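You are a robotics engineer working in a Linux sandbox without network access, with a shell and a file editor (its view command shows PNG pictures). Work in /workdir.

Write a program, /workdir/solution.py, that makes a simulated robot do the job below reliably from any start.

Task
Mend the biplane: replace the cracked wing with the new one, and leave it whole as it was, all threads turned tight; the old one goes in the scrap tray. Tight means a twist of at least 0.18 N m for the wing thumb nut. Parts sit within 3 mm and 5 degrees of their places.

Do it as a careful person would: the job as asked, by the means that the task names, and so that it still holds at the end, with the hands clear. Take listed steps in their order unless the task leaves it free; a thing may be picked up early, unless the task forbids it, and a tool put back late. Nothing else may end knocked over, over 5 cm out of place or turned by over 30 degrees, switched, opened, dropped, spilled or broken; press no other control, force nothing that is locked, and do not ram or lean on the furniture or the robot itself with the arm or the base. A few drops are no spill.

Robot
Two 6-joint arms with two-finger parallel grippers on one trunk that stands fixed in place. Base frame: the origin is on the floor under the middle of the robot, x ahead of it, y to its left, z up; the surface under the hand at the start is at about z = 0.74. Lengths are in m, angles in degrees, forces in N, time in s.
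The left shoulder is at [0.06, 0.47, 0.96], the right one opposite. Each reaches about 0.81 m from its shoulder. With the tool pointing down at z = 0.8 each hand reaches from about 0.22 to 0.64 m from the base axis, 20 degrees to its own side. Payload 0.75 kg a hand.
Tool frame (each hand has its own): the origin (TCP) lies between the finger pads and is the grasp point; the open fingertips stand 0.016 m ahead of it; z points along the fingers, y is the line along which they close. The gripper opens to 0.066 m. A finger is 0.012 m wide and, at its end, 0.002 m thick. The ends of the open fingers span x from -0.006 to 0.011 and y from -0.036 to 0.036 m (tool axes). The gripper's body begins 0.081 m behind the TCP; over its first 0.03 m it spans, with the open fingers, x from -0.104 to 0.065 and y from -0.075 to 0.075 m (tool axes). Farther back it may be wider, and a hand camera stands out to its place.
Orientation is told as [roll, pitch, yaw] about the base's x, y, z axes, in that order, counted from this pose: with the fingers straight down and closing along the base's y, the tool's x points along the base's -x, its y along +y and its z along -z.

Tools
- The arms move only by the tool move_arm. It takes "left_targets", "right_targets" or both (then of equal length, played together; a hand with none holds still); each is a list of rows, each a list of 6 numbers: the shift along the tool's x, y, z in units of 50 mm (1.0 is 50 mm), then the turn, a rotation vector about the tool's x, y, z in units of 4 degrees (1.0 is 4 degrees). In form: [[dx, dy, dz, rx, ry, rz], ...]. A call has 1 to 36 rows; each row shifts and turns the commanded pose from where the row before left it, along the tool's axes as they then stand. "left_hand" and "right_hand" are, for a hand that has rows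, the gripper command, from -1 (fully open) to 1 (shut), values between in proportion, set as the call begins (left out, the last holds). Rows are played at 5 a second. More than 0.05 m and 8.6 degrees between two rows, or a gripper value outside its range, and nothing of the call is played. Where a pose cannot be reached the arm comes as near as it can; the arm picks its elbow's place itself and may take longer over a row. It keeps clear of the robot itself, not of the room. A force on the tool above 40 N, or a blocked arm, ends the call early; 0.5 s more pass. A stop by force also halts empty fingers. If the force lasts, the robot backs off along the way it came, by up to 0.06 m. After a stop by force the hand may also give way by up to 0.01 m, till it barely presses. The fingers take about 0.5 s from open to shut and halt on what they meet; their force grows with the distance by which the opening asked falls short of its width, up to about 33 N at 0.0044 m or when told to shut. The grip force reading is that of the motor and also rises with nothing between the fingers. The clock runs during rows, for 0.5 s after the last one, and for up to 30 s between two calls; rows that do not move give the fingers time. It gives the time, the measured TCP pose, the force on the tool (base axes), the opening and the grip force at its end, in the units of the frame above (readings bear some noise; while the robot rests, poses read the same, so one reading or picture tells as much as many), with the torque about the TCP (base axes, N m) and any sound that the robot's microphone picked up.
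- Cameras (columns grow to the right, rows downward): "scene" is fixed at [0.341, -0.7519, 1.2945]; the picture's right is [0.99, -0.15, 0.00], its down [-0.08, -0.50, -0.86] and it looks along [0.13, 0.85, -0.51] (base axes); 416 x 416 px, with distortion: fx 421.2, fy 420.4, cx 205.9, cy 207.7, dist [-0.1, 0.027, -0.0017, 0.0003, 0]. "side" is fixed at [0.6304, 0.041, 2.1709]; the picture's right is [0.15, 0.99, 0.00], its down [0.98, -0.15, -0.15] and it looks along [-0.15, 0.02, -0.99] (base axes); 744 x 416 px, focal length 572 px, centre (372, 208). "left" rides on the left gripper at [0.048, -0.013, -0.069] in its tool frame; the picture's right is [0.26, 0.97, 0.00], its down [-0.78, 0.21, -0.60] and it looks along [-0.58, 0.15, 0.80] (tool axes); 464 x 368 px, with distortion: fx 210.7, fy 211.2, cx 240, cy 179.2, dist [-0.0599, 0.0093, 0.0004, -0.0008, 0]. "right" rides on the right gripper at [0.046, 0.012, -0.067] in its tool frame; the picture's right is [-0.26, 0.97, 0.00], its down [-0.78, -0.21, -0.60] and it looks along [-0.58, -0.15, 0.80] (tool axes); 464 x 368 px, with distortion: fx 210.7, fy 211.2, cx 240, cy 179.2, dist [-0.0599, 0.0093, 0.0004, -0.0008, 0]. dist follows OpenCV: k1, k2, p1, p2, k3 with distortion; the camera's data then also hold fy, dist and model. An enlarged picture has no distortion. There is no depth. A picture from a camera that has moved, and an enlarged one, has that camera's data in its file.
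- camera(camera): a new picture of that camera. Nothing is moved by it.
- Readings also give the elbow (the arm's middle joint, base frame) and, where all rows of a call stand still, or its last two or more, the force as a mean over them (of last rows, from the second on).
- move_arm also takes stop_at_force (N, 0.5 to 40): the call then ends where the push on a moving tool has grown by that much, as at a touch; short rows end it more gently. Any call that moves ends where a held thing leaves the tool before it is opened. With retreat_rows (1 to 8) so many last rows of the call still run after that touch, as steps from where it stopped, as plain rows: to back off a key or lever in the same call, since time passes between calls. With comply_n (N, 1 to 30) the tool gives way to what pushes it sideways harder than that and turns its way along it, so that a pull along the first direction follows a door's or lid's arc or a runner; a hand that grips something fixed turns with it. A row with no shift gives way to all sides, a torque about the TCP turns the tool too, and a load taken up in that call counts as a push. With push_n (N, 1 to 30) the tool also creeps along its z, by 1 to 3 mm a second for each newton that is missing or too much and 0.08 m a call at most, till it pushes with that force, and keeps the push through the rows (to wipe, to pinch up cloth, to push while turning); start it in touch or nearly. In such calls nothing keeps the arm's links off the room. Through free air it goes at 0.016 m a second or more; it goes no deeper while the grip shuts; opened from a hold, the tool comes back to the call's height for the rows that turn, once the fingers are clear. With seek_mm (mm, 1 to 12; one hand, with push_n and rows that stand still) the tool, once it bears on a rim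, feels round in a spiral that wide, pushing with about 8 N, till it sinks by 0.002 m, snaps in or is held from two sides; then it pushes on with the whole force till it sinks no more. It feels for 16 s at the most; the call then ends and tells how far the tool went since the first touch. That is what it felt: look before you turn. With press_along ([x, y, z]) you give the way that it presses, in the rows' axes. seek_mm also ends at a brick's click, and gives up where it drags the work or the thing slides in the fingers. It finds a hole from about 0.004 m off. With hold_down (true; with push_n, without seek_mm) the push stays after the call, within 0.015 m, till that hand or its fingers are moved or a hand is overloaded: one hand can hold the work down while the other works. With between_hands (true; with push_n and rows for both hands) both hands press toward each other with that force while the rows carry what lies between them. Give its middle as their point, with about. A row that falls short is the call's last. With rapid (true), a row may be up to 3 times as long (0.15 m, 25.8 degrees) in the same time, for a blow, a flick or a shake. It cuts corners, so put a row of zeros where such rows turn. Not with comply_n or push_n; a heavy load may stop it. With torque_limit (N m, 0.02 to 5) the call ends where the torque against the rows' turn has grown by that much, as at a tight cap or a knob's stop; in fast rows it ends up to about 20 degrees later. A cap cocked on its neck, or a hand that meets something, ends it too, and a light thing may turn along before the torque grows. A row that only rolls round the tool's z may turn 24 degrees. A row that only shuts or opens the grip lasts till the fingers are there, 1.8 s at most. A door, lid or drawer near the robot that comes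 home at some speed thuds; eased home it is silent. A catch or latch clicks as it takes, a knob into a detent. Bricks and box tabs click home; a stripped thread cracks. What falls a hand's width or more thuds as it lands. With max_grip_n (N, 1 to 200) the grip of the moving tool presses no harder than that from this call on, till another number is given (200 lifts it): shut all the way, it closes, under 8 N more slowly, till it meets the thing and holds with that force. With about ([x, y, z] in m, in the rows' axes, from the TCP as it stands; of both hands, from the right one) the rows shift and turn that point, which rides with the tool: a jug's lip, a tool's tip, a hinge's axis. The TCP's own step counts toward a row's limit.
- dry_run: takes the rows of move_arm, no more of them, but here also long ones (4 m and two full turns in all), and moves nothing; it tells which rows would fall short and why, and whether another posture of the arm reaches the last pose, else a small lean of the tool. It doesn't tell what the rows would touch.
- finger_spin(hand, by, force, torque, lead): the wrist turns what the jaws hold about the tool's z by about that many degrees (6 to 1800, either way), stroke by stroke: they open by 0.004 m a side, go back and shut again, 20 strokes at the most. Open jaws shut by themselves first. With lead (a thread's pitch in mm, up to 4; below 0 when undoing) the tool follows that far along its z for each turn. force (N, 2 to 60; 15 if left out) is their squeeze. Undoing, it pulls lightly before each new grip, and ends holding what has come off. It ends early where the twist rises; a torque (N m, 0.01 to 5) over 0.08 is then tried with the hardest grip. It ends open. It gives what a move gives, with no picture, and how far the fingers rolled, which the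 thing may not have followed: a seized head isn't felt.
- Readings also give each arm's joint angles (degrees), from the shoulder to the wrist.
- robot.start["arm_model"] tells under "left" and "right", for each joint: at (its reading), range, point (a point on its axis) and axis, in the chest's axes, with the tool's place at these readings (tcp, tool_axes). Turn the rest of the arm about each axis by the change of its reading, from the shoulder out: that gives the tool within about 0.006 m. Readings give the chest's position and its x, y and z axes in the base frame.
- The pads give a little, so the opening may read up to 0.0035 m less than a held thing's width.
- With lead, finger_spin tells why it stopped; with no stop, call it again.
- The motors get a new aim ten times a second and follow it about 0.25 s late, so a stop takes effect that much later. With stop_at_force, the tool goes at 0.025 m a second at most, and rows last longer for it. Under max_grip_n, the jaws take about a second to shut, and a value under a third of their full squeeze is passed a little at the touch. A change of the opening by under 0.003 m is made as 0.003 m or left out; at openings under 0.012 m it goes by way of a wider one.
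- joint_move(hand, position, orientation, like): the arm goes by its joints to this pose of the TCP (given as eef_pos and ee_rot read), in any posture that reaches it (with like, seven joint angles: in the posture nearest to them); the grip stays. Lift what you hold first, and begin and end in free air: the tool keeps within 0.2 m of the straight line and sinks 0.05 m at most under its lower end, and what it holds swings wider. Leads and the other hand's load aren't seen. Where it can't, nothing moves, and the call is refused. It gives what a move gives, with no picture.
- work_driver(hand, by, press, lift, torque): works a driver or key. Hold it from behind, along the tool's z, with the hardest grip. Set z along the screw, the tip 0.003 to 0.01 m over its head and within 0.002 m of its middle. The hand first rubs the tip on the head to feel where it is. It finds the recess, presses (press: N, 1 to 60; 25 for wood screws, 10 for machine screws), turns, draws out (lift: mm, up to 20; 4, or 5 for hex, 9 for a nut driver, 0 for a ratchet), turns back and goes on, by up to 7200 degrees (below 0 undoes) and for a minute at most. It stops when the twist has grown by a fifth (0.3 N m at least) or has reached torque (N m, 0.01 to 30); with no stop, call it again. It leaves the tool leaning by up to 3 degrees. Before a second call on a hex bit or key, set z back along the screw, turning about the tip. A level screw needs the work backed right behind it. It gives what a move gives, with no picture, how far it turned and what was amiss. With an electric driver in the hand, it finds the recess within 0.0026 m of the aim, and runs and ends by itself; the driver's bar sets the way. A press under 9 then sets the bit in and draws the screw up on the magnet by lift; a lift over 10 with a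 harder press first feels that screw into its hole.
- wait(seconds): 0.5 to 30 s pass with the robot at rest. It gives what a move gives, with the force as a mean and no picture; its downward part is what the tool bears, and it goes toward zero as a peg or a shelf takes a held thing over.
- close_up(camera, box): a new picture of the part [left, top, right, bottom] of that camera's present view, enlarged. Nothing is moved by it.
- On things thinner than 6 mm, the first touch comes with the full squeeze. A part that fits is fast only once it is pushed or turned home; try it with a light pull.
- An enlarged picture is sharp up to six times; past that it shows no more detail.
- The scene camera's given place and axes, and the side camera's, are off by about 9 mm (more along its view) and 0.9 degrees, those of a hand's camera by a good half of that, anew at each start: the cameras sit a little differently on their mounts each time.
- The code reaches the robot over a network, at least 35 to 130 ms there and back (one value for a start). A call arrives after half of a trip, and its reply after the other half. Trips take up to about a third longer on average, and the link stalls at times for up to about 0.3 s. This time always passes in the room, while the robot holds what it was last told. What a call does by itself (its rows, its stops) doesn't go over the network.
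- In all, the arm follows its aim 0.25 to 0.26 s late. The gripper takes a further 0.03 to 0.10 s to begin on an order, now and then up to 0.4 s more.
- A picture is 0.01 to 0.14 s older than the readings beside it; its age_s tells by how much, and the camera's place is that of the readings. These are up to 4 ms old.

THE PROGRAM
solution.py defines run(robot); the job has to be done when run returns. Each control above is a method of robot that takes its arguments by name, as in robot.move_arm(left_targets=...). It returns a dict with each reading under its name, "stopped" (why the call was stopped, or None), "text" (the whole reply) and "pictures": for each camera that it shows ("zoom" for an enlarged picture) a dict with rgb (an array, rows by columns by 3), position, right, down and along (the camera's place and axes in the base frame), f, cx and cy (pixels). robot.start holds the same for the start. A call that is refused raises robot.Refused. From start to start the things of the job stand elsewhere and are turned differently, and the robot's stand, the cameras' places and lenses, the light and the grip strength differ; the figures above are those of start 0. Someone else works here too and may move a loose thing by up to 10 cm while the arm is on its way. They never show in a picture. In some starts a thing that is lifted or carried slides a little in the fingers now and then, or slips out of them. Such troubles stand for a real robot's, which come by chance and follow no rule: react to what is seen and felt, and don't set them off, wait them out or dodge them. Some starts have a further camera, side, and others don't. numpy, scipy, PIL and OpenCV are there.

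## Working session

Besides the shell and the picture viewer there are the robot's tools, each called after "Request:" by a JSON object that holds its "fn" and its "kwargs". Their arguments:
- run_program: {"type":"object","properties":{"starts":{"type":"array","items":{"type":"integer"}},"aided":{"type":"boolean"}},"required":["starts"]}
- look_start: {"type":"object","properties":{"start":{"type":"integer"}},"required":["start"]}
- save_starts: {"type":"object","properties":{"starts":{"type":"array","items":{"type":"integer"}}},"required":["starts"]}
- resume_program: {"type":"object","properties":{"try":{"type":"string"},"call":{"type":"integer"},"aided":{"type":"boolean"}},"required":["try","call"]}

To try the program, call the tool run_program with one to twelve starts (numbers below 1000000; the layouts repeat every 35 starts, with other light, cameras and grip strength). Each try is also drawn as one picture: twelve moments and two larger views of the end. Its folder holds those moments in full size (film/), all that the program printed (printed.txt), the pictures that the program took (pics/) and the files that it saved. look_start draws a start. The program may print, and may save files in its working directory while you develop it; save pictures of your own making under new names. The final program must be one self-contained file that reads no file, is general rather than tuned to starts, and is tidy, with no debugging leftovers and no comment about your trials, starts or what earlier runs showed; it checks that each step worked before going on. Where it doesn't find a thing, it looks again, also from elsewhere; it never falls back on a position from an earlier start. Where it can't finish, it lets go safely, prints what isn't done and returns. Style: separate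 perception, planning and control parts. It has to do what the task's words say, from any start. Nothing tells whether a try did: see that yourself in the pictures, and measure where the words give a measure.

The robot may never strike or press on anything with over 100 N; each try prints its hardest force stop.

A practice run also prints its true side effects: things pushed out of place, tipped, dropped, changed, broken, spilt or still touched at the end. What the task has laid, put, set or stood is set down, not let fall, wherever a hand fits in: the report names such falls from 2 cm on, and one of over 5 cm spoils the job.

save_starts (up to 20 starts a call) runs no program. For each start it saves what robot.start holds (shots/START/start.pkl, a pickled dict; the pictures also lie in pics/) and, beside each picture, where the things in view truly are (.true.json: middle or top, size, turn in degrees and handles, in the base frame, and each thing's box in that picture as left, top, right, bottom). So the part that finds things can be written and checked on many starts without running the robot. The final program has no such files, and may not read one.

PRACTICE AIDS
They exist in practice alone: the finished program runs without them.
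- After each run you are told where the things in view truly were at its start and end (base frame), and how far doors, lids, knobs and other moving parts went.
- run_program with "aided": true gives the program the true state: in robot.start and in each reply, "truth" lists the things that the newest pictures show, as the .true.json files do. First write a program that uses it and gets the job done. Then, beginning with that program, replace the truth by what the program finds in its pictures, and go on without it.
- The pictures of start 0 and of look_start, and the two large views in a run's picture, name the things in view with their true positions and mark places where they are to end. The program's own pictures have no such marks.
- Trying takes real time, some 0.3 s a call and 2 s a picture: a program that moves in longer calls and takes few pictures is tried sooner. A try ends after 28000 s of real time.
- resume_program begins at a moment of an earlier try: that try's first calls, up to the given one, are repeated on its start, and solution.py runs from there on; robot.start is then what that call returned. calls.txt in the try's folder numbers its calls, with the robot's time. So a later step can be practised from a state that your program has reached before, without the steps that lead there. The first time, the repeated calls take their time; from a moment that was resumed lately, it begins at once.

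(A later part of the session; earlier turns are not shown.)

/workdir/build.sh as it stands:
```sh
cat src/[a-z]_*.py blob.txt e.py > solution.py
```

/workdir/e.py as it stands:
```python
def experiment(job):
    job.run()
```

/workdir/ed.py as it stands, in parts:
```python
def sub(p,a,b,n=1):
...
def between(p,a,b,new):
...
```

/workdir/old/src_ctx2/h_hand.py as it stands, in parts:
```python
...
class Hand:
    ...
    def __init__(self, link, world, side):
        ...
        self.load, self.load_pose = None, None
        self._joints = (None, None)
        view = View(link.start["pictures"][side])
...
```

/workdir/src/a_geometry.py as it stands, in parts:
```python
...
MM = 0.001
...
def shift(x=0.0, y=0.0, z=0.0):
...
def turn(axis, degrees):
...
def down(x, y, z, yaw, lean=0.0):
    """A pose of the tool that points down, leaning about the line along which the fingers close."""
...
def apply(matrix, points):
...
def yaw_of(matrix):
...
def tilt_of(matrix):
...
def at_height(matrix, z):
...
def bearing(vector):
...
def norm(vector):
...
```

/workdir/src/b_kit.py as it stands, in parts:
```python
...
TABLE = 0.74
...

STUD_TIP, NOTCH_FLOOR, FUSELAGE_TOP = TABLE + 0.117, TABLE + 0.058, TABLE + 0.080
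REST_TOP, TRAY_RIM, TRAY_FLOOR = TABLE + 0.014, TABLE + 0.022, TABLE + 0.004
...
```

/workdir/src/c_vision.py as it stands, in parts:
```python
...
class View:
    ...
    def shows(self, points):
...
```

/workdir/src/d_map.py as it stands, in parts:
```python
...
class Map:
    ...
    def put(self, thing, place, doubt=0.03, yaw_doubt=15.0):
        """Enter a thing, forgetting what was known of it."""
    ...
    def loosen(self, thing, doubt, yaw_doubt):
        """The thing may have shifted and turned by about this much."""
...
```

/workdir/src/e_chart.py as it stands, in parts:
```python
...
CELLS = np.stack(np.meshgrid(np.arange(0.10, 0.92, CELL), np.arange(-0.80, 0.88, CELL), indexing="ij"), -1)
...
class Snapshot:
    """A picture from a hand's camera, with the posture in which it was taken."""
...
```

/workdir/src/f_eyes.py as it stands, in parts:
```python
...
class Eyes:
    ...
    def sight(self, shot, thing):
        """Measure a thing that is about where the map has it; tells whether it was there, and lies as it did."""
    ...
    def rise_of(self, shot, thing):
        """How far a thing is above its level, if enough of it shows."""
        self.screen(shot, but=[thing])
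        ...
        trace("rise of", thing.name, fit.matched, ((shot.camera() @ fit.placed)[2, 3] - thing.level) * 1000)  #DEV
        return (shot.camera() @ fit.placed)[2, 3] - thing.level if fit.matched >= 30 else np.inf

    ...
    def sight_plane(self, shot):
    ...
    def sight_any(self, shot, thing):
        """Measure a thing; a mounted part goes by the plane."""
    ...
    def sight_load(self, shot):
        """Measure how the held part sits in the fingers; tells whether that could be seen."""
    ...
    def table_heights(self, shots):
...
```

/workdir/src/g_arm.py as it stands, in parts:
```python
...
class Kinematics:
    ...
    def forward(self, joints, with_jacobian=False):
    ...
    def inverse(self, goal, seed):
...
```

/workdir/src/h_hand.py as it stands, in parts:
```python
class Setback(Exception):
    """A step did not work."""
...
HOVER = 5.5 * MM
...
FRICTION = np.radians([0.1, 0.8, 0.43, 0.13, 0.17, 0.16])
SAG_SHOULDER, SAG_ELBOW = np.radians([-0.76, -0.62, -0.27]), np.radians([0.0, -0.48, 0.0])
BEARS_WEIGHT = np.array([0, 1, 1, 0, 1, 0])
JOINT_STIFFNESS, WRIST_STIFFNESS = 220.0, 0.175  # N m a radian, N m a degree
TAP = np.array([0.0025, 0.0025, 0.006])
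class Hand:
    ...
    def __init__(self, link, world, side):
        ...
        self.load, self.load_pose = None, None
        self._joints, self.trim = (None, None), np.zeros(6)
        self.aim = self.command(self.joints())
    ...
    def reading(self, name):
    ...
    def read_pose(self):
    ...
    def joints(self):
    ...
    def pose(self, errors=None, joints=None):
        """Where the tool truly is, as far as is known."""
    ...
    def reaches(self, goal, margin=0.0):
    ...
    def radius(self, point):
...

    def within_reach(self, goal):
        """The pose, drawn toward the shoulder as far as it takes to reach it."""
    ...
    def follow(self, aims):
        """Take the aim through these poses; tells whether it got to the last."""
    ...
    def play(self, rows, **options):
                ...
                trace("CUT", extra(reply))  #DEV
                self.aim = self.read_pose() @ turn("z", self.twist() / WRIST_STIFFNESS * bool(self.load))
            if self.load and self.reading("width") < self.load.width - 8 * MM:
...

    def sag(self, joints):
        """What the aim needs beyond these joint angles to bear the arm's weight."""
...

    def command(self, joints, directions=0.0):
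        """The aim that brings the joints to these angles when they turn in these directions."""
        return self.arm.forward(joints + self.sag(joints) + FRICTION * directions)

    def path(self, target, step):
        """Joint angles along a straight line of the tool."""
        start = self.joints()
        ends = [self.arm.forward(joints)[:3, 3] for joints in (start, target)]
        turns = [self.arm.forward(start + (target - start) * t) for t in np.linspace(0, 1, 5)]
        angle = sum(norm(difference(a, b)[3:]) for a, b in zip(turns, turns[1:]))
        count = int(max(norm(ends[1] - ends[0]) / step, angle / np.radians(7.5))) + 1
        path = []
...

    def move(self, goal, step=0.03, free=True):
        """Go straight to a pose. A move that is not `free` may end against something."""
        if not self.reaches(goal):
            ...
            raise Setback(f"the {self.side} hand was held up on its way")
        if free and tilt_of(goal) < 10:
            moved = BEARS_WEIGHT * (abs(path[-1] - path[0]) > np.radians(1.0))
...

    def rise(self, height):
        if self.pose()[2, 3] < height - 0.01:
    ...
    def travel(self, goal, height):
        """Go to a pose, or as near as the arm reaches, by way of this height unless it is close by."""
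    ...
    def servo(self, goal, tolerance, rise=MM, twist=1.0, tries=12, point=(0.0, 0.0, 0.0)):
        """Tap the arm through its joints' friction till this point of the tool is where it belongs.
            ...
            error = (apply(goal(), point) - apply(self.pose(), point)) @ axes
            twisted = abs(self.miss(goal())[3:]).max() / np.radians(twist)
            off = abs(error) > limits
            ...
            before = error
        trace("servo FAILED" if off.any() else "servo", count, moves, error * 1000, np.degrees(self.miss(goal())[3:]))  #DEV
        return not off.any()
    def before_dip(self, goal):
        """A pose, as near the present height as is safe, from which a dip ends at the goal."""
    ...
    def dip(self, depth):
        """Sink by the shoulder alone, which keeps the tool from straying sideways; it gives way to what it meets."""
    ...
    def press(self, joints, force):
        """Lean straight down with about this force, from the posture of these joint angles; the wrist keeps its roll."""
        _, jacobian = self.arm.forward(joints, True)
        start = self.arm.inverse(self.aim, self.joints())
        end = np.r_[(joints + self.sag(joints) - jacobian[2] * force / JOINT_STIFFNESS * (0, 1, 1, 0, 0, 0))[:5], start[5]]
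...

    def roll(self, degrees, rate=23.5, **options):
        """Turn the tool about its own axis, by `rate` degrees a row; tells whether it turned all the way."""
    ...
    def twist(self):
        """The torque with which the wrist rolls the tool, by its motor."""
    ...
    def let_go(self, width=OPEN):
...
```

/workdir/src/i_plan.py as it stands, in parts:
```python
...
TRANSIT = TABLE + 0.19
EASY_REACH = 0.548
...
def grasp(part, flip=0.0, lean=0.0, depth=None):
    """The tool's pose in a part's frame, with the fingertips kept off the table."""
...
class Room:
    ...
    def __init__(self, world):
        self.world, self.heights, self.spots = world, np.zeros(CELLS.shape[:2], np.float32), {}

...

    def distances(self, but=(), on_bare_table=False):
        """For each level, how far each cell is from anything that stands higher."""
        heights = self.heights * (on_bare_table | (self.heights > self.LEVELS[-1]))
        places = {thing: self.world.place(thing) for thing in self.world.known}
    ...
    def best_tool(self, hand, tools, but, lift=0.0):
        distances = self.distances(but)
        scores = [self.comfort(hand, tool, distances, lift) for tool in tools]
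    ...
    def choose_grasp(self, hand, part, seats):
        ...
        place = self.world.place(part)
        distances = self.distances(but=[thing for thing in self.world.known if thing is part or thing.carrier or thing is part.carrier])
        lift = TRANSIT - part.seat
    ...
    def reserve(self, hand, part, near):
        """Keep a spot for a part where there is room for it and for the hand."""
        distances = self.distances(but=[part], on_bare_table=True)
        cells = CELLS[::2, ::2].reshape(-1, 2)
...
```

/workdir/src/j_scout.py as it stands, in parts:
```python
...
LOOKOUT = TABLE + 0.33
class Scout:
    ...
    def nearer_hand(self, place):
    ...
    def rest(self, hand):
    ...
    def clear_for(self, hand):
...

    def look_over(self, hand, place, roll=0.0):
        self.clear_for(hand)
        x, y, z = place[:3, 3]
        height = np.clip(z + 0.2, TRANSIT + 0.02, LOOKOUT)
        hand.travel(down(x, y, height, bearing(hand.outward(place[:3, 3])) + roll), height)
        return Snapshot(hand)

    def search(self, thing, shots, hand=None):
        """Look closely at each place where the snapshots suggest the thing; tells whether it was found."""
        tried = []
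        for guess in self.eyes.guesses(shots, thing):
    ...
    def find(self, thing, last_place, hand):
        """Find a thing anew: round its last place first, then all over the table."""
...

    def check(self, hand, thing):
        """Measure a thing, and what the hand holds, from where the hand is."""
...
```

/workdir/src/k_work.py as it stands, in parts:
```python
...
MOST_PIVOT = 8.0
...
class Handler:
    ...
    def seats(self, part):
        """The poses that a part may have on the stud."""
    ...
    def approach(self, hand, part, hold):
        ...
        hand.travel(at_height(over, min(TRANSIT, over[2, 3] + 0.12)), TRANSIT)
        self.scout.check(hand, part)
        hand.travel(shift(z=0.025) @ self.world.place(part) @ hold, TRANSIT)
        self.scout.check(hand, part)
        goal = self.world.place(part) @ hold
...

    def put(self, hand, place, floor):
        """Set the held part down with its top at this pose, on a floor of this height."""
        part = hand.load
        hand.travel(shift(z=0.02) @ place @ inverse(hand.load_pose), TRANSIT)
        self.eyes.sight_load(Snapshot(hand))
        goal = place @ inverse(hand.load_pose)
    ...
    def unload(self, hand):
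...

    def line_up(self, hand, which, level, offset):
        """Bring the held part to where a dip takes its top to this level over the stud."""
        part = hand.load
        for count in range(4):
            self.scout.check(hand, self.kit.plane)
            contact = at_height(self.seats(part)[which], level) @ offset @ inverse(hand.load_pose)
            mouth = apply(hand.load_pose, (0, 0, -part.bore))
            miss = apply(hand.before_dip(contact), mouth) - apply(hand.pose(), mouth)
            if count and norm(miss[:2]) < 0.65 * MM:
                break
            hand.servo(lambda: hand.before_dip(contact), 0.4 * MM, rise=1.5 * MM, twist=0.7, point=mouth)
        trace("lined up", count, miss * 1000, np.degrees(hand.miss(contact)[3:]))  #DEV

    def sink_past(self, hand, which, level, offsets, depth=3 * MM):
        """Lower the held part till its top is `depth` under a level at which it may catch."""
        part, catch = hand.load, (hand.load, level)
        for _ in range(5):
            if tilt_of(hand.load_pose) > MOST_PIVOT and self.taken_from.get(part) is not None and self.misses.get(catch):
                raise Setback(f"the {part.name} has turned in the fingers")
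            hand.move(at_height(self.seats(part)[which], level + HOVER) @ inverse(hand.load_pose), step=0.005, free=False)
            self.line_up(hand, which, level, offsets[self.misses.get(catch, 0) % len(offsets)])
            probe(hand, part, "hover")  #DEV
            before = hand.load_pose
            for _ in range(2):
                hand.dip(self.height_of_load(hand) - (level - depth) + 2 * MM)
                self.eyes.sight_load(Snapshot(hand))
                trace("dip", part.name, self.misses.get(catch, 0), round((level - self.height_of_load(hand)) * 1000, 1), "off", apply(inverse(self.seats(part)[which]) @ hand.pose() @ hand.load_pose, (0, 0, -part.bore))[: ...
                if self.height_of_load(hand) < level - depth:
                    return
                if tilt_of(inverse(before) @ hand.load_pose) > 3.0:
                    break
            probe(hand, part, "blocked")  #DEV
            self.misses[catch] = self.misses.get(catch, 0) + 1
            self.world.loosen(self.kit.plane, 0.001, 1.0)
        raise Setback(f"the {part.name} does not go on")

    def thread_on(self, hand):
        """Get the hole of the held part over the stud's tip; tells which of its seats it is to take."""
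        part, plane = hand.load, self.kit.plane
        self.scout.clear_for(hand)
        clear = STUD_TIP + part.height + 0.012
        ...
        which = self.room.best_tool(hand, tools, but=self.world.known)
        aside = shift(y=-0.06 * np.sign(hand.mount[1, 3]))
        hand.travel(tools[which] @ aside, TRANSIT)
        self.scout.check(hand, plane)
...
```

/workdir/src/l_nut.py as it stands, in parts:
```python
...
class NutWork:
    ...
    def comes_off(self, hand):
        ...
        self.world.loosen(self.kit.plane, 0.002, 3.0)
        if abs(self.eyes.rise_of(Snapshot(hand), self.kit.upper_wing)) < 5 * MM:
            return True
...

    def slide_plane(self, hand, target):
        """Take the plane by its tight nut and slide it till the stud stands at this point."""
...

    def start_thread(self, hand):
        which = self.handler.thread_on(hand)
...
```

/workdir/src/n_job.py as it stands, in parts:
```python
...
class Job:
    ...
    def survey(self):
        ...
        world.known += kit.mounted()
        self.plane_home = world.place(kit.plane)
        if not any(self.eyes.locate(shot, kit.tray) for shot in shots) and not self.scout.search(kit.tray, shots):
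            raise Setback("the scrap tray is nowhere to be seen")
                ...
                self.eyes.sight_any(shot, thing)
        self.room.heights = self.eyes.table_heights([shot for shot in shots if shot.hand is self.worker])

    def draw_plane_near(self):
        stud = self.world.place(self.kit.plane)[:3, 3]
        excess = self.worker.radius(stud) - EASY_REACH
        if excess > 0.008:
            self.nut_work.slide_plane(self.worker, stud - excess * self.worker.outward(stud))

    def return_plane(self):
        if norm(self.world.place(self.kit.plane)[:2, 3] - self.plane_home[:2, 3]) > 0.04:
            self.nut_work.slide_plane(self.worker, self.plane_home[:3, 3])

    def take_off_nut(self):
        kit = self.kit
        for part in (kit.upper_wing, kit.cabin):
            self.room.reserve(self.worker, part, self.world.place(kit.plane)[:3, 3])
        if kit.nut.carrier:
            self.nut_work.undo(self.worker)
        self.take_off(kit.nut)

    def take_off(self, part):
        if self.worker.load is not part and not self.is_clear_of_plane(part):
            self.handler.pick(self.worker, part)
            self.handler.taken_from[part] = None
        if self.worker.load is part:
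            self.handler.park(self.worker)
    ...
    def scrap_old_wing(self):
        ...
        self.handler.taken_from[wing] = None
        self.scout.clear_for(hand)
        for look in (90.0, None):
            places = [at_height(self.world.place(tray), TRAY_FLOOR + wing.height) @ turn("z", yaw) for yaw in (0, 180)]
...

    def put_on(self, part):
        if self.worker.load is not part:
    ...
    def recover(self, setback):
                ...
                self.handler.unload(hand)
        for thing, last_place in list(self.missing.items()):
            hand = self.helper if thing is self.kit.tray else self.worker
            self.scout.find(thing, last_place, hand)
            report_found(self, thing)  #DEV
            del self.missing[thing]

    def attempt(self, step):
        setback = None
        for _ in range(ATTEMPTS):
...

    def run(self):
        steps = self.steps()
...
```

```bash
cd /workdir && cat ed.py; grep -c "update thumb nut" runs/026*/out.txt; grep -c "no sight thumb nut" runs/026*/out.txt; cp -r src old/src_ctx3
cat > tmp/e1.py <<'E'
import sys; sys.path.insert(0,'.')
from ed import *
# ---- hand
sub('h',"self._joints, self.trim = (None, None), np.zeros(6)","self._joints = (None, None)")
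sub('h',"BEARS_WEIGHT = np.array([0, 1, 1, 0, 1, 0])\n","")
sub('h','self.aim = self.read_pose() @ turn("z", self.twist()','self.aim = self.command(self.joints()) @ turn("z", self.twist()')
between('h',"    def sag(self, joints):","    def path(self","""    def command(self, joints, directions=0.0):
        \"\"\"The aim that brings the joints to these angles when they turn in these directions.\"\"\"
        levers = np.sin(np.cumsum(joints[[1, 2, 4]]))
        sag = np.array([0, SAG_SHOULDER @ levers, SAG_ELBOW @ levers, 0, 0, 0])
        return self.arm.forward(joints + sag + FRICTION * directions)

    def correct_aim(self, shortfall):
        \"\"\"The arm's own aim wanders from the sum of the rows; take it to lag by these joint angles.\"\"\"
        self.aim = self.arm.forward(self.arm.inverse(self.aim, self.joints()) - shortfall)

""")
sub('h','''def move(self, goal, step=0.03, free=True):
        """Go straight to a pose. A move that is not `free` may end against something."""''','''def move(self, goal, step=0.03, learning=0.3):
        """Go straight to a pose, putting this share of what it misses down to the aim."""''')
between('h',"        if free and tilt_of(goal)","    def rise(","""        self.correct_aim(learning * abs(directions[-1]) * np.clip(path[-1] - self.joints(), -0.03, 0.03))

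    def ease(self, goal, step=0.005):
        \"\"\"Go slowly to a pose at which the tool or its load may meet something.\"\"\"
        self.move(goal, step, learning=0.0)

""")
between('h',"            twisted = abs(self.miss","        trace(\"servo FAILED","""            twisted = moves < 3 and abs(self.miss(goal())[3:]).max() > np.radians(twist)
            off = abs(error) > limits
            if count == tries or not (off.any() or twisted):
                break
            if twisted or (abs(error) > limits + 2 * MM).any():
                self.move(goal(), learning=0.5)
                before, moves = None, moves + 1
                continue
            if before is not None:
                progress = np.where(abs(before) > limits, 1 - error / (before + 1e-9), 1.0)
                strength *= np.where(progress < 0.3, 1.25, np.where(progress > 1.5, 0.75, 1.0))
                self.aim = shift(*(axes @ (-0.3 * error * (progress < 0.3)))) @ self.aim
            tap = off * np.sign(error) * np.minimum((TAP + 0.5 * abs(error)) * strength, 3 * TAP)
            centre = shift(*(axes @ (off * error))) @ self.command(self.joints())
            self.follow([shift(*(axes @ tap)) @ centre, centre])
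            before = error
""")
between('h',"        _, jacobian = self.arm.forward(joints, True)\n        start = self.arm.inverse(self.aim","    def roll(","""        per_newton = -self.arm.forward(joints, True)[1][2] * (0, 1, 1, 0, 0, 0) / JOINT_STIFFNESS
        end = self.arm.inverse(self.command(joints), joints) + force * per_newton
        for _ in range(2):
            start = self.arm.inverse(self.aim, self.joints())
            end[5] = start[5]
            self.follow([self.arm.forward(start + (end - start) * t) for t in (1 / 3, 2 / 3, 1)])
            lacking = force - self.reading("ft_force")[2]
            if abs(lacking) < 3.5:
                return
            trace("PRESS", force, self.reading("ft_force"))  #DEV
            self.correct_aim(0.6 * lacking * per_newton)

""")
import re,glob
for f in glob.glob('src/[k-m]_*.py'):
    s=open(f).read()
    s=re.sub(r"\.move\((.*), step=0\.005, free=False\)",r".ease(\1)",s)
    s=re.sub(r"\.move\((.*), step=([0-9.]+), free=False\)",r".ease(\1, step=\2)",s)
    s=re.sub(r"\.move\((.*), free=False\)",r".ease(\1)",s)
    open(f,'w').write(s)
# ---- room per hand
sub('i',"self.world, self.heights, self.spots = world, np.zeros(CELLS.shape[:2], np.float32), {}","self.world, self.heights, self.spots = world, {}, {}")
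sub('i',"def distances(self, but=(), on_bare_table=False):","def distances(self, hand, but, on_bare_table=False):")
sub('i',"""how far each cell is from anything that stands higher.\"\"\"
        heights = self.heights * (on_bare_table | (self.heights > self.LEVELS[-1]))""","""how far each cell is from anything that stands higher, as this hand has seen the table.\"\"\"
        heights = self.heights[hand] * (on_bare_table | (self.heights[hand] > self.LEVELS[-1]))""")
sub('i',"self.distances(but)","self.distances(hand, but)")
sub('i',"self.distances(but=[thing for","self.distances(hand, [thing for")
sub('i',"self.distances(but=[part], on","self.distances(hand, [part], on")
# ---- scout
between('j',"    def look_over(","    def search(","""    def look_over(self, hand, place, roll=0.0):
        \"\"\"A snapshot of a place from above; a hand that holds something looks past it.\"\"\"
        self.clear_for(hand)
        x, y, z = place[:3, 3]
        height = LOOKOUT if hand.load else np.clip(z + 0.2, TRANSIT + 0.02, LOOKOUT)
        over = down(x, y, height, bearing(hand.outward(place[:3, 3])) + roll)
        hand.travel(over @ hand.aside(0.2 if hand.load else 0.0), height)
        return Snapshot(hand)

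""")
sub('h',"    def within_reach(","""    def aside(self, distance):
        \"\"\"The sideways shift of the tool after which its camera sees past a load to what was under it.\"\"\"
        return shift(y=-distance * np.sign(self.mount[1, 3]))

    def within_reach(""")
sub('k',"""        aside = shift(y=-0.06 * np.sign(hand.mount[1, 3]))
        hand.travel(tools[which] @ aside, TRANSIT)""","        hand.travel(tools[which] @ hand.aside(0.06), TRANSIT)")
# ---- work
between('k',"    def line_up(","    def thread_on(","""    def line_up(self, hand, which, level, offset):
        \"\"\"Bring the held part to where a dip takes its top to this level over the stud; tells whether it got there.\"\"\"
        part = hand.load
        for count in range(5):
            self.scout.check(hand, self.kit.plane)
            contact = at_height(self.seats(part)[which], level) @ offset @ inverse(hand.load_pose)
            mouth = apply(hand.load_pose, (0, 0, -part.bore))
            miss = apply(hand.before_dip(contact), mouth) - apply(hand.pose(), mouth)
            if count == 4 or count and norm(miss[:2]) < 0.65 * MM:
                trace("lined up", count, miss * 1000, np.degrees(hand.miss(contact)[3:]))  #DEV
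                return norm(miss[:2]) < 1.5 * MM
            hand.servo(lambda: hand.before_dip(contact), 0.4 * MM, rise=1.5 * MM, twist=0.7, point=mouth)

    def dip_past(self, hand, level):
        \"\"\"Dip till the top of the held part is well under this level; tells whether it got there.\"\"\"
        part, before = hand.load, hand.load_pose
        depth = level - self.height_of_load(hand)
        for _ in range(3):
            hand.dip(5 * MM - depth)
            self.eyes.sight_load(Snapshot(hand))
            last, depth = depth, level - self.height_of_load(hand)
            trace("dip", part.name, round(depth * 1000, 1), "off", apply(inverse(self.seats(part)[0]) @ hand.pose() @ hand.load_pose, (0, 0, -part.bore))[:2] * 1000, "pivot", round(tilt_of(hand.load_pose), 1), hand.reading("ft_force"))  #DEV
            if depth > 3 * MM or depth < last + 0.7 * MM or tilt_of(inverse(before) @ hand.load_pose) > 3.0:
                break
        return depth > 3 * MM

    def sink_past(self, hand, which, level, offsets):
        \"\"\"Lower the held part past a level at which it may catch, trying these offsets in turn.\"\"\"
        part, catch = hand.load, (hand.load, level)
        for _ in range(5):
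            if tilt_of(hand.load_pose) > MOST_PIVOT and self.taken_from.get(part) is not None and self.misses.get(catch):
                raise Setback(f"the {part.name} has turned in the fingers")
            hand.ease(at_height(self.seats(part)[which], level + HOVER) @ inverse(hand.load_pose))
            if self.line_up(hand, which, level, offsets[self.misses.get(catch, 0) % len(offsets)]):
                probe(hand, part, "hover")  #DEV
                if self.dip_past(hand, level):
                    return
                probe(hand, part, "blocked")  #DEV
                self.misses[catch] = self.misses.get(catch, 0) + 1
                self.world.loosen(self.kit.plane, 0.001, 1.0)
        raise Setback(f"the {part.name} does not go on")

""")
sub('k',"""        self.scout.check(hand, part)
        probe(hand, part, "released")  #DEV
""","""        rise = self.eyes.rise_of(self.scout.check(hand, part), part)
        probe(hand, part, "released")  #DEV
        if rise is not None and rise > 4 * MM:
            raise Setback(f"the {part.name} does not sit on its seat")
""")
sub('f',"thing.level if fit.matched >= 30 else np.inf","thing.level if fit.matched >= 30 else None")
sub('f',"is above its level, if enough of it shows.","is above its level; None if too little of it shows.")
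sub('l',"""        if abs(self.eyes.rise_of(Snapshot(hand), self.kit.upper_wing)) < 5 * MM:""","""        rise = self.eyes.rise_of(Snapshot(hand), self.kit.upper_wing)
        if rise is not None and abs(rise) < 5 * MM:""")
between('l',"    def slide_plane(","    def start_thread(","""    def carry_plane(self, hand, target):
        \"\"\"Lift the plane a little by its tight nut, and set it down at this pose.\"\"\"
        plane, start = self.kit.plane, self.world.place(self.nut)
        ends = start, target @ inverse(self.world.place(plane)) @ start
        outward = bearing(hand.outward(start[:3, 3])) - yaw_of(start)
        holds = [grasp(self.nut, outward, lean) for lean in range(0, -36, -5)]
        holds = [hold for hold in holds if all(hand.reaches(shift(z=0.03) @ end @ hold, margin=2.0) for end in ends)]
        if not holds:
            raise Setback("the plane is out of reach")
        self.handler.approach(hand, self.nut, holds[0])
        hand.grip(self.nut, self.world.place(self.nut))
        goal = target @ inverse(self.world.place(plane)) @ hand.pose()
        hand.move(shift(z=0.01) @ hand.pose(), step=0.004)
        hand.move(shift(z=0.01) @ goal, step=0.005)
        hand.ease(goal, step=0.003)
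        hand.let_go()
        self.world.put(plane, target, 0.005, 5.0)
        hand.move(hand.within_reach(shift(z=0.03) @ hand.pose()))
        if not self.eyes.sight_plane(Snapshot(hand)):
            self.scout.find(plane, target, hand)

""")
# ---- job
sub('n',"""        self.room.heights = self.eyes.table_heights([shot for shot in shots if shot.hand is self.worker])
""","""        self.scout.confirm(self.helper, kit.tray)
        for hand in self.hands:
            self.room.heights[hand] = self.eyes.table_heights([shot for shot in shots if shot.hand is hand])
""")
sub('n',"        self.plane_home = world.place(kit.plane)\n","")
sub('j',"    def check(self","""    def confirm(self, hand, thing):
        \"\"\"Measure a thing from above, or find it anew if it has moved.\"\"\"
        place = self.world.place(thing)
        if not any(self.eyes.sight_any(self.look_over(hand, place, roll), thing) for roll in (0.0, -40.0 * hand.sign)):
            self.find(thing, place, hand)

    def check(self""")
between('n',"    def draw_plane_near(","    def take_off_nut(","""    def draw_plane_near(self):
        self.scout.confirm(self.worker, self.kit.plane)
        place = self.world.place(self.kit.plane)
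        if self.plane_home is None:
            self.plane_home = place
        excess = self.worker.radius(place[:3, 3]) - EASY_REACH
        if excess > 0.008:
            self.nut_work.carry_plane(self.worker, shift(*-excess * self.worker.outward(place[:3, 3])) @ place)
            if self.worker.radius(self.world.place(self.kit.plane)[:3, 3]) > EASY_REACH + 0.012:
                raise Setback("the plane did not come along")

    def plane_is_home(self):
        way = inverse(self.plane_home) @ self.world.place(self.kit.plane)
        return norm(apply(way, PLANE_MIDDLE) - PLANE_MIDDLE) < 0.035 and abs(yaw_of(way)) < 20

    def return_plane(self):
        self.scout.confirm(self.worker, self.kit.plane)
        if not self.plane_is_home():
            self.nut_work.carry_plane(self.worker, self.plane_home)
            if not self.plane_is_home():
                raise Setback("the plane did not come along")

""")
sub('b',"STUD_TIP, NOTCH_FLOOR, FUSELAGE_TOP = TABLE + 0.117, TABLE + 0.058, TABLE + 0.080","STUD_TIP, NOTCH_FLOOR, PLANE_MIDDLE = TABLE + 0.117, TABLE + 0.058, np.array([0.0, 0.034, 0.0])")
between('n',"        self.scout.clear_for(hand)\n        for look in","    def put_on(self","""        self.scout.confirm(hand, tray)
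        places = [at_height(self.world.place(tray), TRAY_FLOOR + wing.height) @ turn("z", yaw) for yaw in (0, 180)]
        best = self.room.best_tool(hand, [place @ inverse(hand.load_pose) for place in places], but=[tray])
        self.handler.put(hand, places[best], TRAY_FLOOR, within=tray)
        for thing in (tray, wing):
            self.scout.confirm(hand, thing)
        corners = apply(inverse(self.world.place(tray)) @ self.world.place(wing), np.vstack(wing.shape.solids))
        trace("in tray", abs(corners[:, :2]).max(0) * 1000, wing.slant is None)  #DEV
        if wing.slant is not None or (abs(corners[:, :2]) > tray.shape.patch.max(0)).any():
            raise Setback("the cracked wing does not lie in the scrap tray")

""")
sub('k','''def put(self, hand, place, floor):
        """Set the held part down with its top at this pose, on a floor of this height."""
        part = hand.load
        hand.travel(shift(z=0.02) @ place @ inverse(hand.load_pose), TRANSIT)
''','''def put(self, hand, place, floor, within=None):
        """Set the held part down with its top at this pose, on a floor of this height, maybe `within` a thing."""
        part = hand.load
        if within:
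            relative = inverse(self.world.place(within)) @ place
            hand.travel(shift(z=0.06) @ place @ inverse(hand.load_pose), TRANSIT)
            self.eyes.sight(Snapshot(hand), within)
            place = self.world.place(within) @ relative
        hand.travel(shift(z=0.02) @ place @ inverse(hand.load_pose), TRANSIT)
''')
between('n',"        for thing, last_place in list(self.missing","    def attempt(","""        for thing, last_place in list(self.missing.items()):
            self.scout.find(thing, last_place, self.worker)
            if thing is self.kit.plane and self.plane_home is not None:
                self.plane_home = self.world.place(thing) @ inverse(last_place) @ self.plane_home
            report_found(self, thing)  #DEV
            del self.missing[thing]

""")
s=open('src/n_job.py').read()
s=s[:s.index("    def run(self):")]+'''    def withdraw(self):
        """Set down what the hands hold, and take them clear of the work."""
        for hand in self.hands:
            for _ in range(ATTEMPTS):
                try:
                    self.handler.unload(hand)
                    self.scout.rest(hand)
                    break
                except Setback as trouble:
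                    print(f"Setback: {trouble}.")

    def run(self):
        steps = self.steps()
        for number, (name, step) in enumerate(steps):
            if skip(self, number, name): continue  #DEV
            try:
                self.attempt(step)
            except Setback:
                print("Not done: " + "; ".join(name for name, _ in steps[number:]) + ".")
                break
        self.withdraw()


'''
open('src/n_job.py','w').write(s)
E
python3 tmp/e1.py && sh build.sh && python3 lint.py; grep -n "free=\|\.sag(\|slide_plane" src/*.py
```

```text
def sub(p,a,b,n=1):
    p=__import__('glob').glob(f'src/{p}_*.py')[0];s=open(p).read()
    assert a in s,(p,a)
    open(p,'w').write(s.replace(a,b) if n==0 else s.replace(a,b,n))
def between(p,a,b,new):
    p=__import__('glob').glob(f'src/{p}_*.py')[0];s=open(p).read();i=s.index(a);j=s.index(b,i) if b else len(s)
    open(p,'w').write(s[:i]+new+s[j:])
runs/026_start47/out.txt:20
runs/026_start48/out.txt:10
runs/026_start49/out.txt:10
runs/026_start50/out.txt:9
runs/026_start52/out.txt:10
runs/026_start53/out.txt:13
runs/026_start47/out.txt:4
runs/026_start48/out.txt:3
runs/026_start49/out.txt:2
runs/026_start50/out.txt:5
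runs/026_start52/out.txt:13
runs/026_start53/out.txt:11
undefined {}
unused ['persistent_id', 'persistent_load', 'sys', 'time', 'truth', 'tt']
```

```bash
cd /workdir && cat > tmp/e1.py <<'E'
import sys; sys.path.insert(0,'.')
from ed import *
between('n',"        for thing, last_place in list(self.missing","    def attempt(","""        for thing, last_place in list(self.missing.items()):
            plane_was = self.world.place(self.kit.plane)
            either_hand = thing is self.kit.old_wing and not thing.carrier
            self.scout.find(thing, last_place, self.scout.nearer_hand(last_place) if either_hand else self.worker)
            if self.plane_home is not None:
                self.plane_home = self.world.place(self.kit.plane) @ inverse(plane_was) @ self.plane_home
            report_found(self, thing)  #DEV
            del self.missing[thing]

""")
E
python3 tmp/e1.py && sh build.sh && python3 lint.py; cat > st.py <<'E'
# servo statistics and outcome lines of runs
import sys,glob,re,numpy as np
for d in sorted(glob.glob(f'runs/{sys.argv[1]}*')):
    t=open(d+'/out.txt').read()
    ok=[int(x) for x in re.findall(r' servo (\d+) ',t)];bad=len(re.findall('servo FAILED',t))
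    print(d[5:],'servo',len(ok),'mean %.1f'%np.mean(ok or [0]),'failed',bad,'| lined',''.join(re.findall(r'lined up (\d)',t)),'| blocked',len(re.findall('PROBE blocked',t)),'caught',len(re.findall('PROBE caught',t)),'| press',len(re.findall('PRESS',t)),'| rises',[round(float(x),1) for x in re.findall(r'rise of .* (\S+)\n',t)],'| tray',re.findall(r'in tray (.*)',t),'| draw',[np.array(x.split(),float)[-3:].mean().round(2).item() for x in re.findall(r'draw up \S+ \[(.*?)\]',t)])
E
```

```text
undefined {}
unused ['persistent_id', 'persistent_load', 'sys', 'time', 'truth', 'tt']
```

Request:
{"fn": "run_program", "kwargs": {"starts": [48,49,50,52,65,75], "aided": true}}

```text
start 48: the program ran to its end; ended at 805 s after 522 calls; force stops 1, the hardest at 40 N; side effects: none; picture: runs/027_start48/film.png
truly, at the start (base frame, m): biplane fuselage middle [0.407, 0.158, 0.799], turned 122.0 degrees; new wing middle [0.463, 0.431, 0.757], turned -60.0 degrees; red cabin block middle [0.435, 0.176, 0.822], turned 122.0 degrees; upper wing middle [0.435, 0.176, 0.822], turned 122.0 degrees; wing thumb nut middle [0.435, 0.176, 0.852], turned 122.0 degrees; cracked wing middle [0.435, 0.176, 0.801], turned 122.0 degrees; scrap tray top [0.5, -0.15, 0.744], turned -90.0 degrees; scrap tray middle [0.5, -0.15, 0.751], turned -90.0 degrees; leaflet middle [0.709, 0.219, 0.873], turned -93.0 degrees
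truly, at the end (base frame, m): biplane fuselage middle [0.533, 0.331, 0.805], turned -4.0 degrees; new wing middle [0.53, 0.296, 0.805], turned 175.0 degrees; red cabin block middle [0.53, 0.295, 0.825], turned -5.0 degrees; upper wing middle [0.53, 0.295, 0.825], turned -5.0 degrees; wing thumb nut middle [0.53, 0.292, 0.856], turned -87.0 degrees; cracked wing middle [0.477, -0.146, 0.747], turned -87.0 degrees; scrap tray top [0.496, -0.151, 0.744], turned -91.0 degrees; wing rest middle [0.463, 0.446, 0.747], turned -60.0 degrees
Setback: the biplane is not where it was last seen.
Setback: the biplane is not where it was last seen.
Setback: the biplane is not where it was last seen.
Setback: the biplane is not where it was last seen.
Setback: the left hand was held up on its way.

start 49: the program ran to its end; ended at 512 s after 234 calls; force stops 0; side effects: none; picture: runs/027_start49/film.png
truly, at the start (base frame, m): biplane fuselage middle [0.39, 0.217, 0.799], turned 173.0 degrees; new wing middle [0.612, 0.298, 0.757], turned -101.0 degrees; red cabin block middle [0.394, 0.25, 0.822], turned 173.0 degrees; upper wing middle [0.394, 0.25, 0.822], turned 173.0 degrees; wing thumb nut middle [0.394, 0.25, 0.852], turned 173.0 degrees; cracked wing middle [0.394, 0.25, 0.801], turned 173.0 degrees; scrap tray top [0.5, -0.25, 0.744], turned -90.0 degrees; wing rest middle [0.612, 0.298, 0.747], turned -101.0 degrees; scrap tray middle [0.5, -0.25, 0.751], turned -90.0 degrees
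truly, at the end (base frame, m): biplane fuselage middle [0.389, 0.217, 0.799], turned 173.0 degrees; new wing middle [0.612, 0.298, 0.757], turned -101.0 degrees; red cabin block middle [0.393, 0.251, 0.822], turned 173.0 degrees; upper wing middle [0.393, 0.251, 0.822], turned 173.0 degrees; wing thumb nut middle [0.384, 0.237, 0.86], turned -70.0 degrees; cracked wing middle [0.393, 0.251, 0.801], turned 173.0 degrees; scrap tray top [0.5, -0.25, 0.744], turned -90.0 degrees; scrap tray middle [0.5, -0.25, 0.751], turned -90.0 degrees
Setback: the thumb nut slipped out of the fingers.
Setback: the thumb nut is not where it was last seen.
Setback: the thumb nut is nowhere to be seen.
Setback: the thumb nut is out of reach.
Setback: the thumb nut is out of reach.
Setback: the thumb nut is out of reach.
Not done: take off the thumb nut; take off the upper wing; take off the cabin; put the cracked wing in the scrap tray; put on the new wing; put on the cabin; put on the upper wing; put on and tighten the thumb nut; put the plane back in its place.

start 50: the program ran to its end; ended at 463 s after 263 calls; force stops 1, the hardest at 40 N; side effects: plane cracked is still touched; picture: runs/027_start50/film.png
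truly, at the start (base frame, m): biplane fuselage middle [0.461, 0.138, 0.799], turned -170.0 degrees; new wing middle [0.39, 0.402, 0.757], turned -92.0 degrees; red cabin block middle [0.455, 0.171, 0.822], turned -170.0 degrees; upper wing middle [0.455, 0.171, 0.822], turned -170.0 degrees; wing thumb nut middle [0.455, 0.171, 0.852], turned -170.0 degrees; cracked wing middle [0.455, 0.171, 0.801], turned -170.0 degrees; scrap tray top [0.5, -0.2, 0.744], turned -90.0 degrees; scrap tray middle [0.5, -0.2, 0.751], turned -90.0 degrees; wing rest middle [0.39, 0.402, 0.747], turned -92.0 degrees; leaflet middle [0.76, 0.025, 0.873], turned -89.0 degrees
truly, at the end (base frame, m): biplane fuselage middle [0.467, 0.159, 0.799], turned -155.0 degrees; new wing middle [0.39, 0.402, 0.757], turned -92.0 degrees; red cabin block middle [0.503, 0.541, 0.758], turned 139.0 degrees; upper wing middle [0.552, 0.408, 0.764], turned -117.0 degrees; wing thumb nut middle [0.387, 0.566, 0.746], turned -146.0 degrees; cracked wing middle [0.307, -0.093, 0.753], turned -73.0 degrees; scrap tray top [0.508, -0.194, 0.744], turned -90.0 degrees; scrap tray middle [0.508, -0.194, 0.751], turned -90.0 degrees; wing rest middle [0.39, 0.402, 0.747], turned -92.0 degrees
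Setback: the right hand was held up on its way.
Setback: something is in the way of the cracked wing.
Setback: something is in the way of the cracked wing.
Setback: something is in the way of the cracked wing.
Setback: something is in the way of the cracked wing.
Setback: something is in the way of the cracked wing.
Not done: put the cracked wing in the scrap tray; put on the new wing; put on the cabin; put on the upper wing; put on and tighten the thumb nut; put the plane back in its place.
Setback: something is in the way of the cracked wing.
Setback: something is in the way of the cracked wing.
Setback: something is in the way of the cracked wing.
Setback: something is in the way of the cracked wing.
Setback: something is in the way of the cracked wing.
Setback: something is in the way of the cracked wing.

start 52: the program ran to its end; ended at 655 s after 380 calls; force stops 10, the hardest at 58 N; side effects: plane body is still touched; plane cabin is still touched; picture: runs/027_start52/film.png
truly, at the start (base frame, m): biplane fuselage middle [0.428, -0.029, 0.799], turned -143.0 degrees; new wing middle [0.491, 0.239, 0.757], turned -60.0 degrees; red cabin block middle [0.408, -0.002, 0.822], turned -143.0 degrees; upper wing middle [0.408, -0.002, 0.822], turned -143.0 degrees; wing thumb nut middle [0.408, -0.002, 0.852], turned -143.0 degrees; cracked wing middle [0.408, -0.002, 0.801], turned -143.0 degrees; scrap tray top [0.5, -0.3, 0.744], turned -90.0 degrees; wing rest middle [0.491, 0.239, 0.747], turned -60.0 degrees
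truly, at the end (base frame, m): biplane fuselage middle [0.532, 0.384, 0.799], turned 29.0 degrees; new wing middle [0.548, 0.354, 0.801], turned -152.0 degrees; red cabin block middle [0.548, 0.355, 0.831], turned 30.0 degrees; upper wing middle [0.343, 0.277, 0.764], turned 105.0 degrees; wing thumb nut middle [0.433, 0.413, 0.746], turned 90.0 degrees; cracked wing middle [0.502, -0.299, 0.747], turned -90.0 degrees; scrap tray top [0.502, -0.3, 0.744], turned -90.0 degrees; wing rest middle [0.492, 0.239, 0.747], turned -60.0 degrees; leaflet middle [0.738, 0.058, 0.873], turned -78.0 degrees; scrap tray middle [0.502, -0.3, 0.751], turned -90.0 degrees
Setback: the biplane is not where it was last seen.
Setback: the biplane is nowhere to be seen.
Setback: the left hand was held up on its way.
Setback: the left hand was held up on its way.
Setback: the left hand was held up on its way.
Setback: the left hand was held up on its way.
Not done: put on the cabin; put on the upper wing; put on and tighten the thumb nut; put the plane back in its place.
Setback: the left hand was held up on its way.
Setback: the left hand was held up on its way.
Setback: the left hand was held up on its way.
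Setback: the left hand was held up on its way.
Setback: the left hand was held up on its way.
Setback: the left hand was held up on its way.

start 65: the program ran to its end; ended at 730 s after 461 calls; force stops 0; side effects: none; picture: runs/027_start65/film.png
truly, at the start (base frame, m): biplane fuselage middle [0.451, -0.084, 0.799], turned -166.0 degrees; new wing middle [0.563, 0.216, 0.757], turned -94.0 degrees; red cabin block middle [0.443, -0.051, 0.822], turned -166.0 degrees; upper wing middle [0.443, -0.051, 0.822], turned -166.0 degrees; wing thumb nut middle [0.443, -0.051, 0.852], turned -166.0 degrees; cracked wing middle [0.443, -0.051, 0.801], turned -166.0 degrees; scrap tray top [0.6, -0.35, 0.744], turned -90.0 degrees; wing rest middle [0.563, 0.216, 0.747], turned -94.0 degrees; scrap tray middle [0.6, -0.35, 0.751], turned -90.0 degrees
truly, at the end (base frame, m): biplane fuselage middle [0.452, -0.082, 0.799], turned -165.0 degrees; new wing middle [0.444, -0.049, 0.801], turned 16.0 degrees; red cabin block middle [0.444, -0.049, 0.822], turned -165.0 degrees; upper wing middle [0.444, -0.049, 0.822], turned -164.0 degrees; wing thumb nut middle [0.443, -0.049, 0.852], turned 17.0 degrees; cracked wing middle [0.595, -0.355, 0.747], turned 90.0 degrees; scrap tray top [0.594, -0.35, 0.744], turned -90.0 degrees

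start 75: the program ran to its end; ended at 788 s after 536 calls; force stops 0; side effects: none; picture: runs/027_start75/film.png
truly, at the start (base frame, m): biplane fuselage middle [0.404, -0.004, 0.799], turned 175.0 degrees; new wing middle [0.638, 0.277, 0.757], turned -61.0 degrees; red cabin block middle [0.407, 0.03, 0.822], turned 175.0 degrees; upper wing middle [0.407, 0.03, 0.822], turned 175.0 degrees; wing thumb nut middle [0.407, 0.03, 0.852], turned 175.0 degrees; cracked wing middle [0.407, 0.03, 0.801], turned 175.0 degrees; scrap tray top [0.55, -0.3, 0.744], turned -90.0 degrees; scrap tray middle [0.55, -0.3, 0.751], turned -90.0 degrees; wing rest middle [0.638, 0.277, 0.747], turned -61.0 degrees
truly, at the end (base frame, m): biplane fuselage middle [0.412, 0.006, 0.799], turned 178.0 degrees; new wing middle [0.412, 0.04, 0.801], turned -2.0 degrees; red cabin block middle [0.412, 0.039, 0.822], turned 179.0 degrees; upper wing middle [0.412, 0.04, 0.822], turned 178.0 degrees; wing thumb nut middle [0.413, 0.04, 0.852], turned -16.0 degrees; cracked wing middle [0.533, -0.302, 0.747], turned 89.0 degrees; scrap tray top [0.546, -0.3, 0.744], turned -90.0 degrees; scrap tray middle [0.546, -0.3, 0.751], turned -90.0 degrees
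```

```bash
cd /workdir && python3 st.py 027; python3 tr.py 027_start48 fuselage; sh sum.sh 027_start48 "stroke|no sight thumb" | awk '$1>=165' | head -60
```

```text
027_start48 servo 25 mean 1.8 failed 3 | lined 1111 | blocked 0 caught 0 | press 6 | rises [0.7, -0.2, 0.5, -0.2] | tray ['[106.29  47.57] True'] | draw [0.22, 0.06, 0.3]
027_start49 servo 8 mean 1.1 failed 0 | lined  | blocked 0 caught 0 | press 5 | rises [0.1] | tray [] | draw []
027_start50 servo 8 mean 2.9 failed 3 | lined  | blocked 0 caught 0 | press 4 | rises [-0.1] | tray [] | draw []
027_start52 servo 15 mean 3.0 failed 2 | lined 11 | blocked 0 caught 1 | press 8 | rises [0.3, 0.2] | tray ['[100.56  23.16] True'] | draw []
027_start65 servo 27 mean 1.6 failed 2 | lined 1111 | blocked 0 caught 0 | press 8 | rises [-0.1, 0.4, 0.2, 0.2] | tray ['[104.87  24.73] True'] | draw [0.28, 0.21]
027_start75 servo 27 mean 3.4 failed 4 | lined 111113 | blocked 2 caught 0 | press 11 | rises [-0.8, 0.2, 0.2, 0.3] | tray ['[102.68  36.78] True'] | draw [0.16, 0.28]
1 biplane  [0.407, 0.158, 0.799] 122.0 0 | 230 biplane  [0.408, 0.161, 0.799] 124.0 0 | 364 biplane  [0.406, 0.162, 0.799] 122.0 0 | 458 biplane  [0.406, 0.162, 0.998] 122.0 0 | 459 biplane  [0.559, 0.371, 0.996] -2.0 2 | 461 biplane  [0.298, 0.364, 1.002] 68.0 1 | 463 biplane  [0.528, 0.207, 0.999] -72.0 1 | 465 biplane  [0.262, 0.13, 1.003] 37.0 7 | 467 biplane  [0.325, 0.13, 0.997] 39.0 22 | 469 biplane  [0.321, 0.502, 0.999] 40.0 22 | 471 biplane  [0.26, 0.5, 1.004] 37.0 8 | 473 biplane  [0.419, 0.775, 0.998] 48.0 2 | 475 biplane  [0.275, 0.648, 0.999] 98.0 2 | 477 biplane  [0.379, 0.733, 1.0] 42.0 2 | 479 biplane  [0.224, 0.622, 1.001] 93.0 2 | 481 biplane  [0.57, 0.391, 0.989] 2.0 1 | 483 biplane  [0.561, 0.393, 1.001] 2.0 1 | 484 biplane  [0.408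, 0.4, 1.003] 52.0 2 | 486 biplane  [0.553, 0.327, 1.004] -7.0 1 | 488 biplane  [0.537, 0.329, 0.969] 1.0 3 | 490 biplane  [0.53, 0.33, 0.805] 0.0 5 | 507 biplane  [0.532, 0.33, 0.805] -2.0 5 | 515 biplane  [0.533, 0.331, 0.805] -4.0 5 | 
== runs/027_start48
173 handover 175 0.91 [ 31.51   3.54 -17.08   3.3   -4.61   1.73]
175 handover 174 0.91 [-7.18 -1.69 -0.55  0.35 -0.34 -0.5 ]
187 no sight scrap tray 46 0.5
198 in tray [106.29  47.57] True
198 ===== 6 put on the new wing t 345.3
220 lined up 1 [-0.37 -0.11  0.  ] [ 0.44  0.49 -0.  ]
221 PROBE hover new wing off [-0.4 -1.9] z [0.862, 0.87] yaw 0.0 tilt 1 plane [0.406, 0.16, 0.799] 123.0 0
223 dip new wing 1.6 off [0.52 0.1 ] pivot 2.3 [-1.1, 1.1, 2.7]
225 dip new wing 3.2 off [0.62 0.4 ] pivot 2.2 [-0.9, 0.9, 4.1]
227 seat new wing 2.3 [2.7, -2.9, -1.7]
229 seat new wing -0.9 [0.7, 0.7, -0.5]
232 rise of new wing 138 -0.15813949666265703
233 PROBE released new wing off [-1.3 -0.5] z [0.798, 0.804] yaw -1.0 tilt 0 plane [0.408, 0.161, 0.799] 124.0 0
233 ===== 7 put on the cabin t 385.7
248 no sight new wing 35 0.0
256 lined up 1 [ 0.29 -0.09  0.61] [0.   0.16 0.11]
257 PROBE hover cabin off [-1.3 -0.5] z [0.861, 0.897] yaw -1.0 tilt 0 plane [0.408, 0.161, 0.799] 124.0 0
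259 dip cabin 2.9 off [0.51 0.3 ] pivot 0.7 [-1.0, 0.1, 3.9]
261 dip cabin 3.9 off [0.41 0.27] pivot 0.5 [-0.8, 1.5, 2.5]
263 seat cabin 0.2 [-2.1, 1.4, -0.3]
266 rise of cabin 94 0.45554694721483546
267 PROBE released cabin off [ 0.1 -0.2] z [0.804, 0.84] yaw -1.0 tilt 0 plane [0.408, 0.161, 0.799] 124.0 0
267 ===== 8 put on the upper wing t 423.4
297 lined up 1 [-0.07  0.09  0.19] [ 0.51  0.83 -0.15]
298 PROBE hover upper wing off [-1.9 -1.3] z [0.818, 0.87] yaw -1.0 tilt 1 plane [0.408, 0.161, 0.799] 124.0 0
300 dip upper wing 2.8 off [-0.16 -0.05] pivot 0.5 [0.2, -1.4, 1.8]
302 dip upper wing 3.4 off [0.12 0.03] pivot 0.5 [-3.3, 2.1, 1.1]
304 seat upper wing -0.8 [-4.7, 3.4, -1.2]
307 rise of upper wing 138 -0.20375607500122683
308 PROBE released upper wing off [ 0.1 -0.2] z [0.798, 0.846] yaw -1.0 tilt 0 plane [0.408, 0.161, 0.799] 124.0 0
308 ===== 9 put on and tighten the thumb nut t 466.1
326 no sight biplane 15 0.0
333 no sight upper wing 57 0.5
333 SETBACK the biplane is not where it was last seen [425.93 171.54 798.  ]
336 FOUND biplane [429.86 171.83 798.  ] 123 0 truth [[0.408, 0.161, 0.799], 124.0, 0, [0.74, 0.857]]
341 no sight upper wing 56 0.25
341 SETBACK the biplane is not where it was last seen [427.06 172.25 798.  ]
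344 FOUND biplane [429.39 174.06 798.  ] -57 0 truth [[0.408, 0.161, 0.799], 124.0, 0, [0.74, 0.857]]
347 no sight upper wing 32 0.0
347 no sight biplane 42 0.37
347 SETBACK the biplane is not where it was last seen [429.39 174.06 798.  ]
350 FOUND biplane [431.43 173.63 798.  ] -57 0 truth [[0.408, 0.161, 0.799], 124.0, 0, [0.74, 0.857]]
353 no sight biplane 49 0.48
355 no sight biplane 26 0.0
357 no sight biplane 26 0.05
360 no sight biplane 26 0.0
360 lined up 1 [-0.05 -0.18 -0.05] [-0.01 -0.01  0.07]
361 PROBE hover thumb nut off [-0.5 -1.1] z [0.863, 0.876] yaw -61.0 tilt 0 plane [0.408, 0.161, 0.799] 124.0 0
363 dip thumb nut 5.2 off [-0.56 -1.35] pivot 0.6 [-5.0, 3.5, 0.7]
369 no sight biplane 25 0.0
379 no sight biplane 24 0.0
386 no sight biplane 24 0.0
393 no sight biplane 29 0.23
400 no sight biplane 21 0.0
410 no sight biplane 23 0.0
418 servo FAILED 8 2 [ 1.31 -0.42  3.34] [ 0.11  0.23 -0.13]
421 CUT stopped in row 23 (left hand): the torque grew by the amount asked; the commanded pose is now the measured one
430 draw up 10.5 [0.14 0.23 0.22 0.17 0.18 0.22 0.24 0.21] [1.0, -1.3, 11.4] 33.1 0.8618
431 no sight biplane 14 0.29
```

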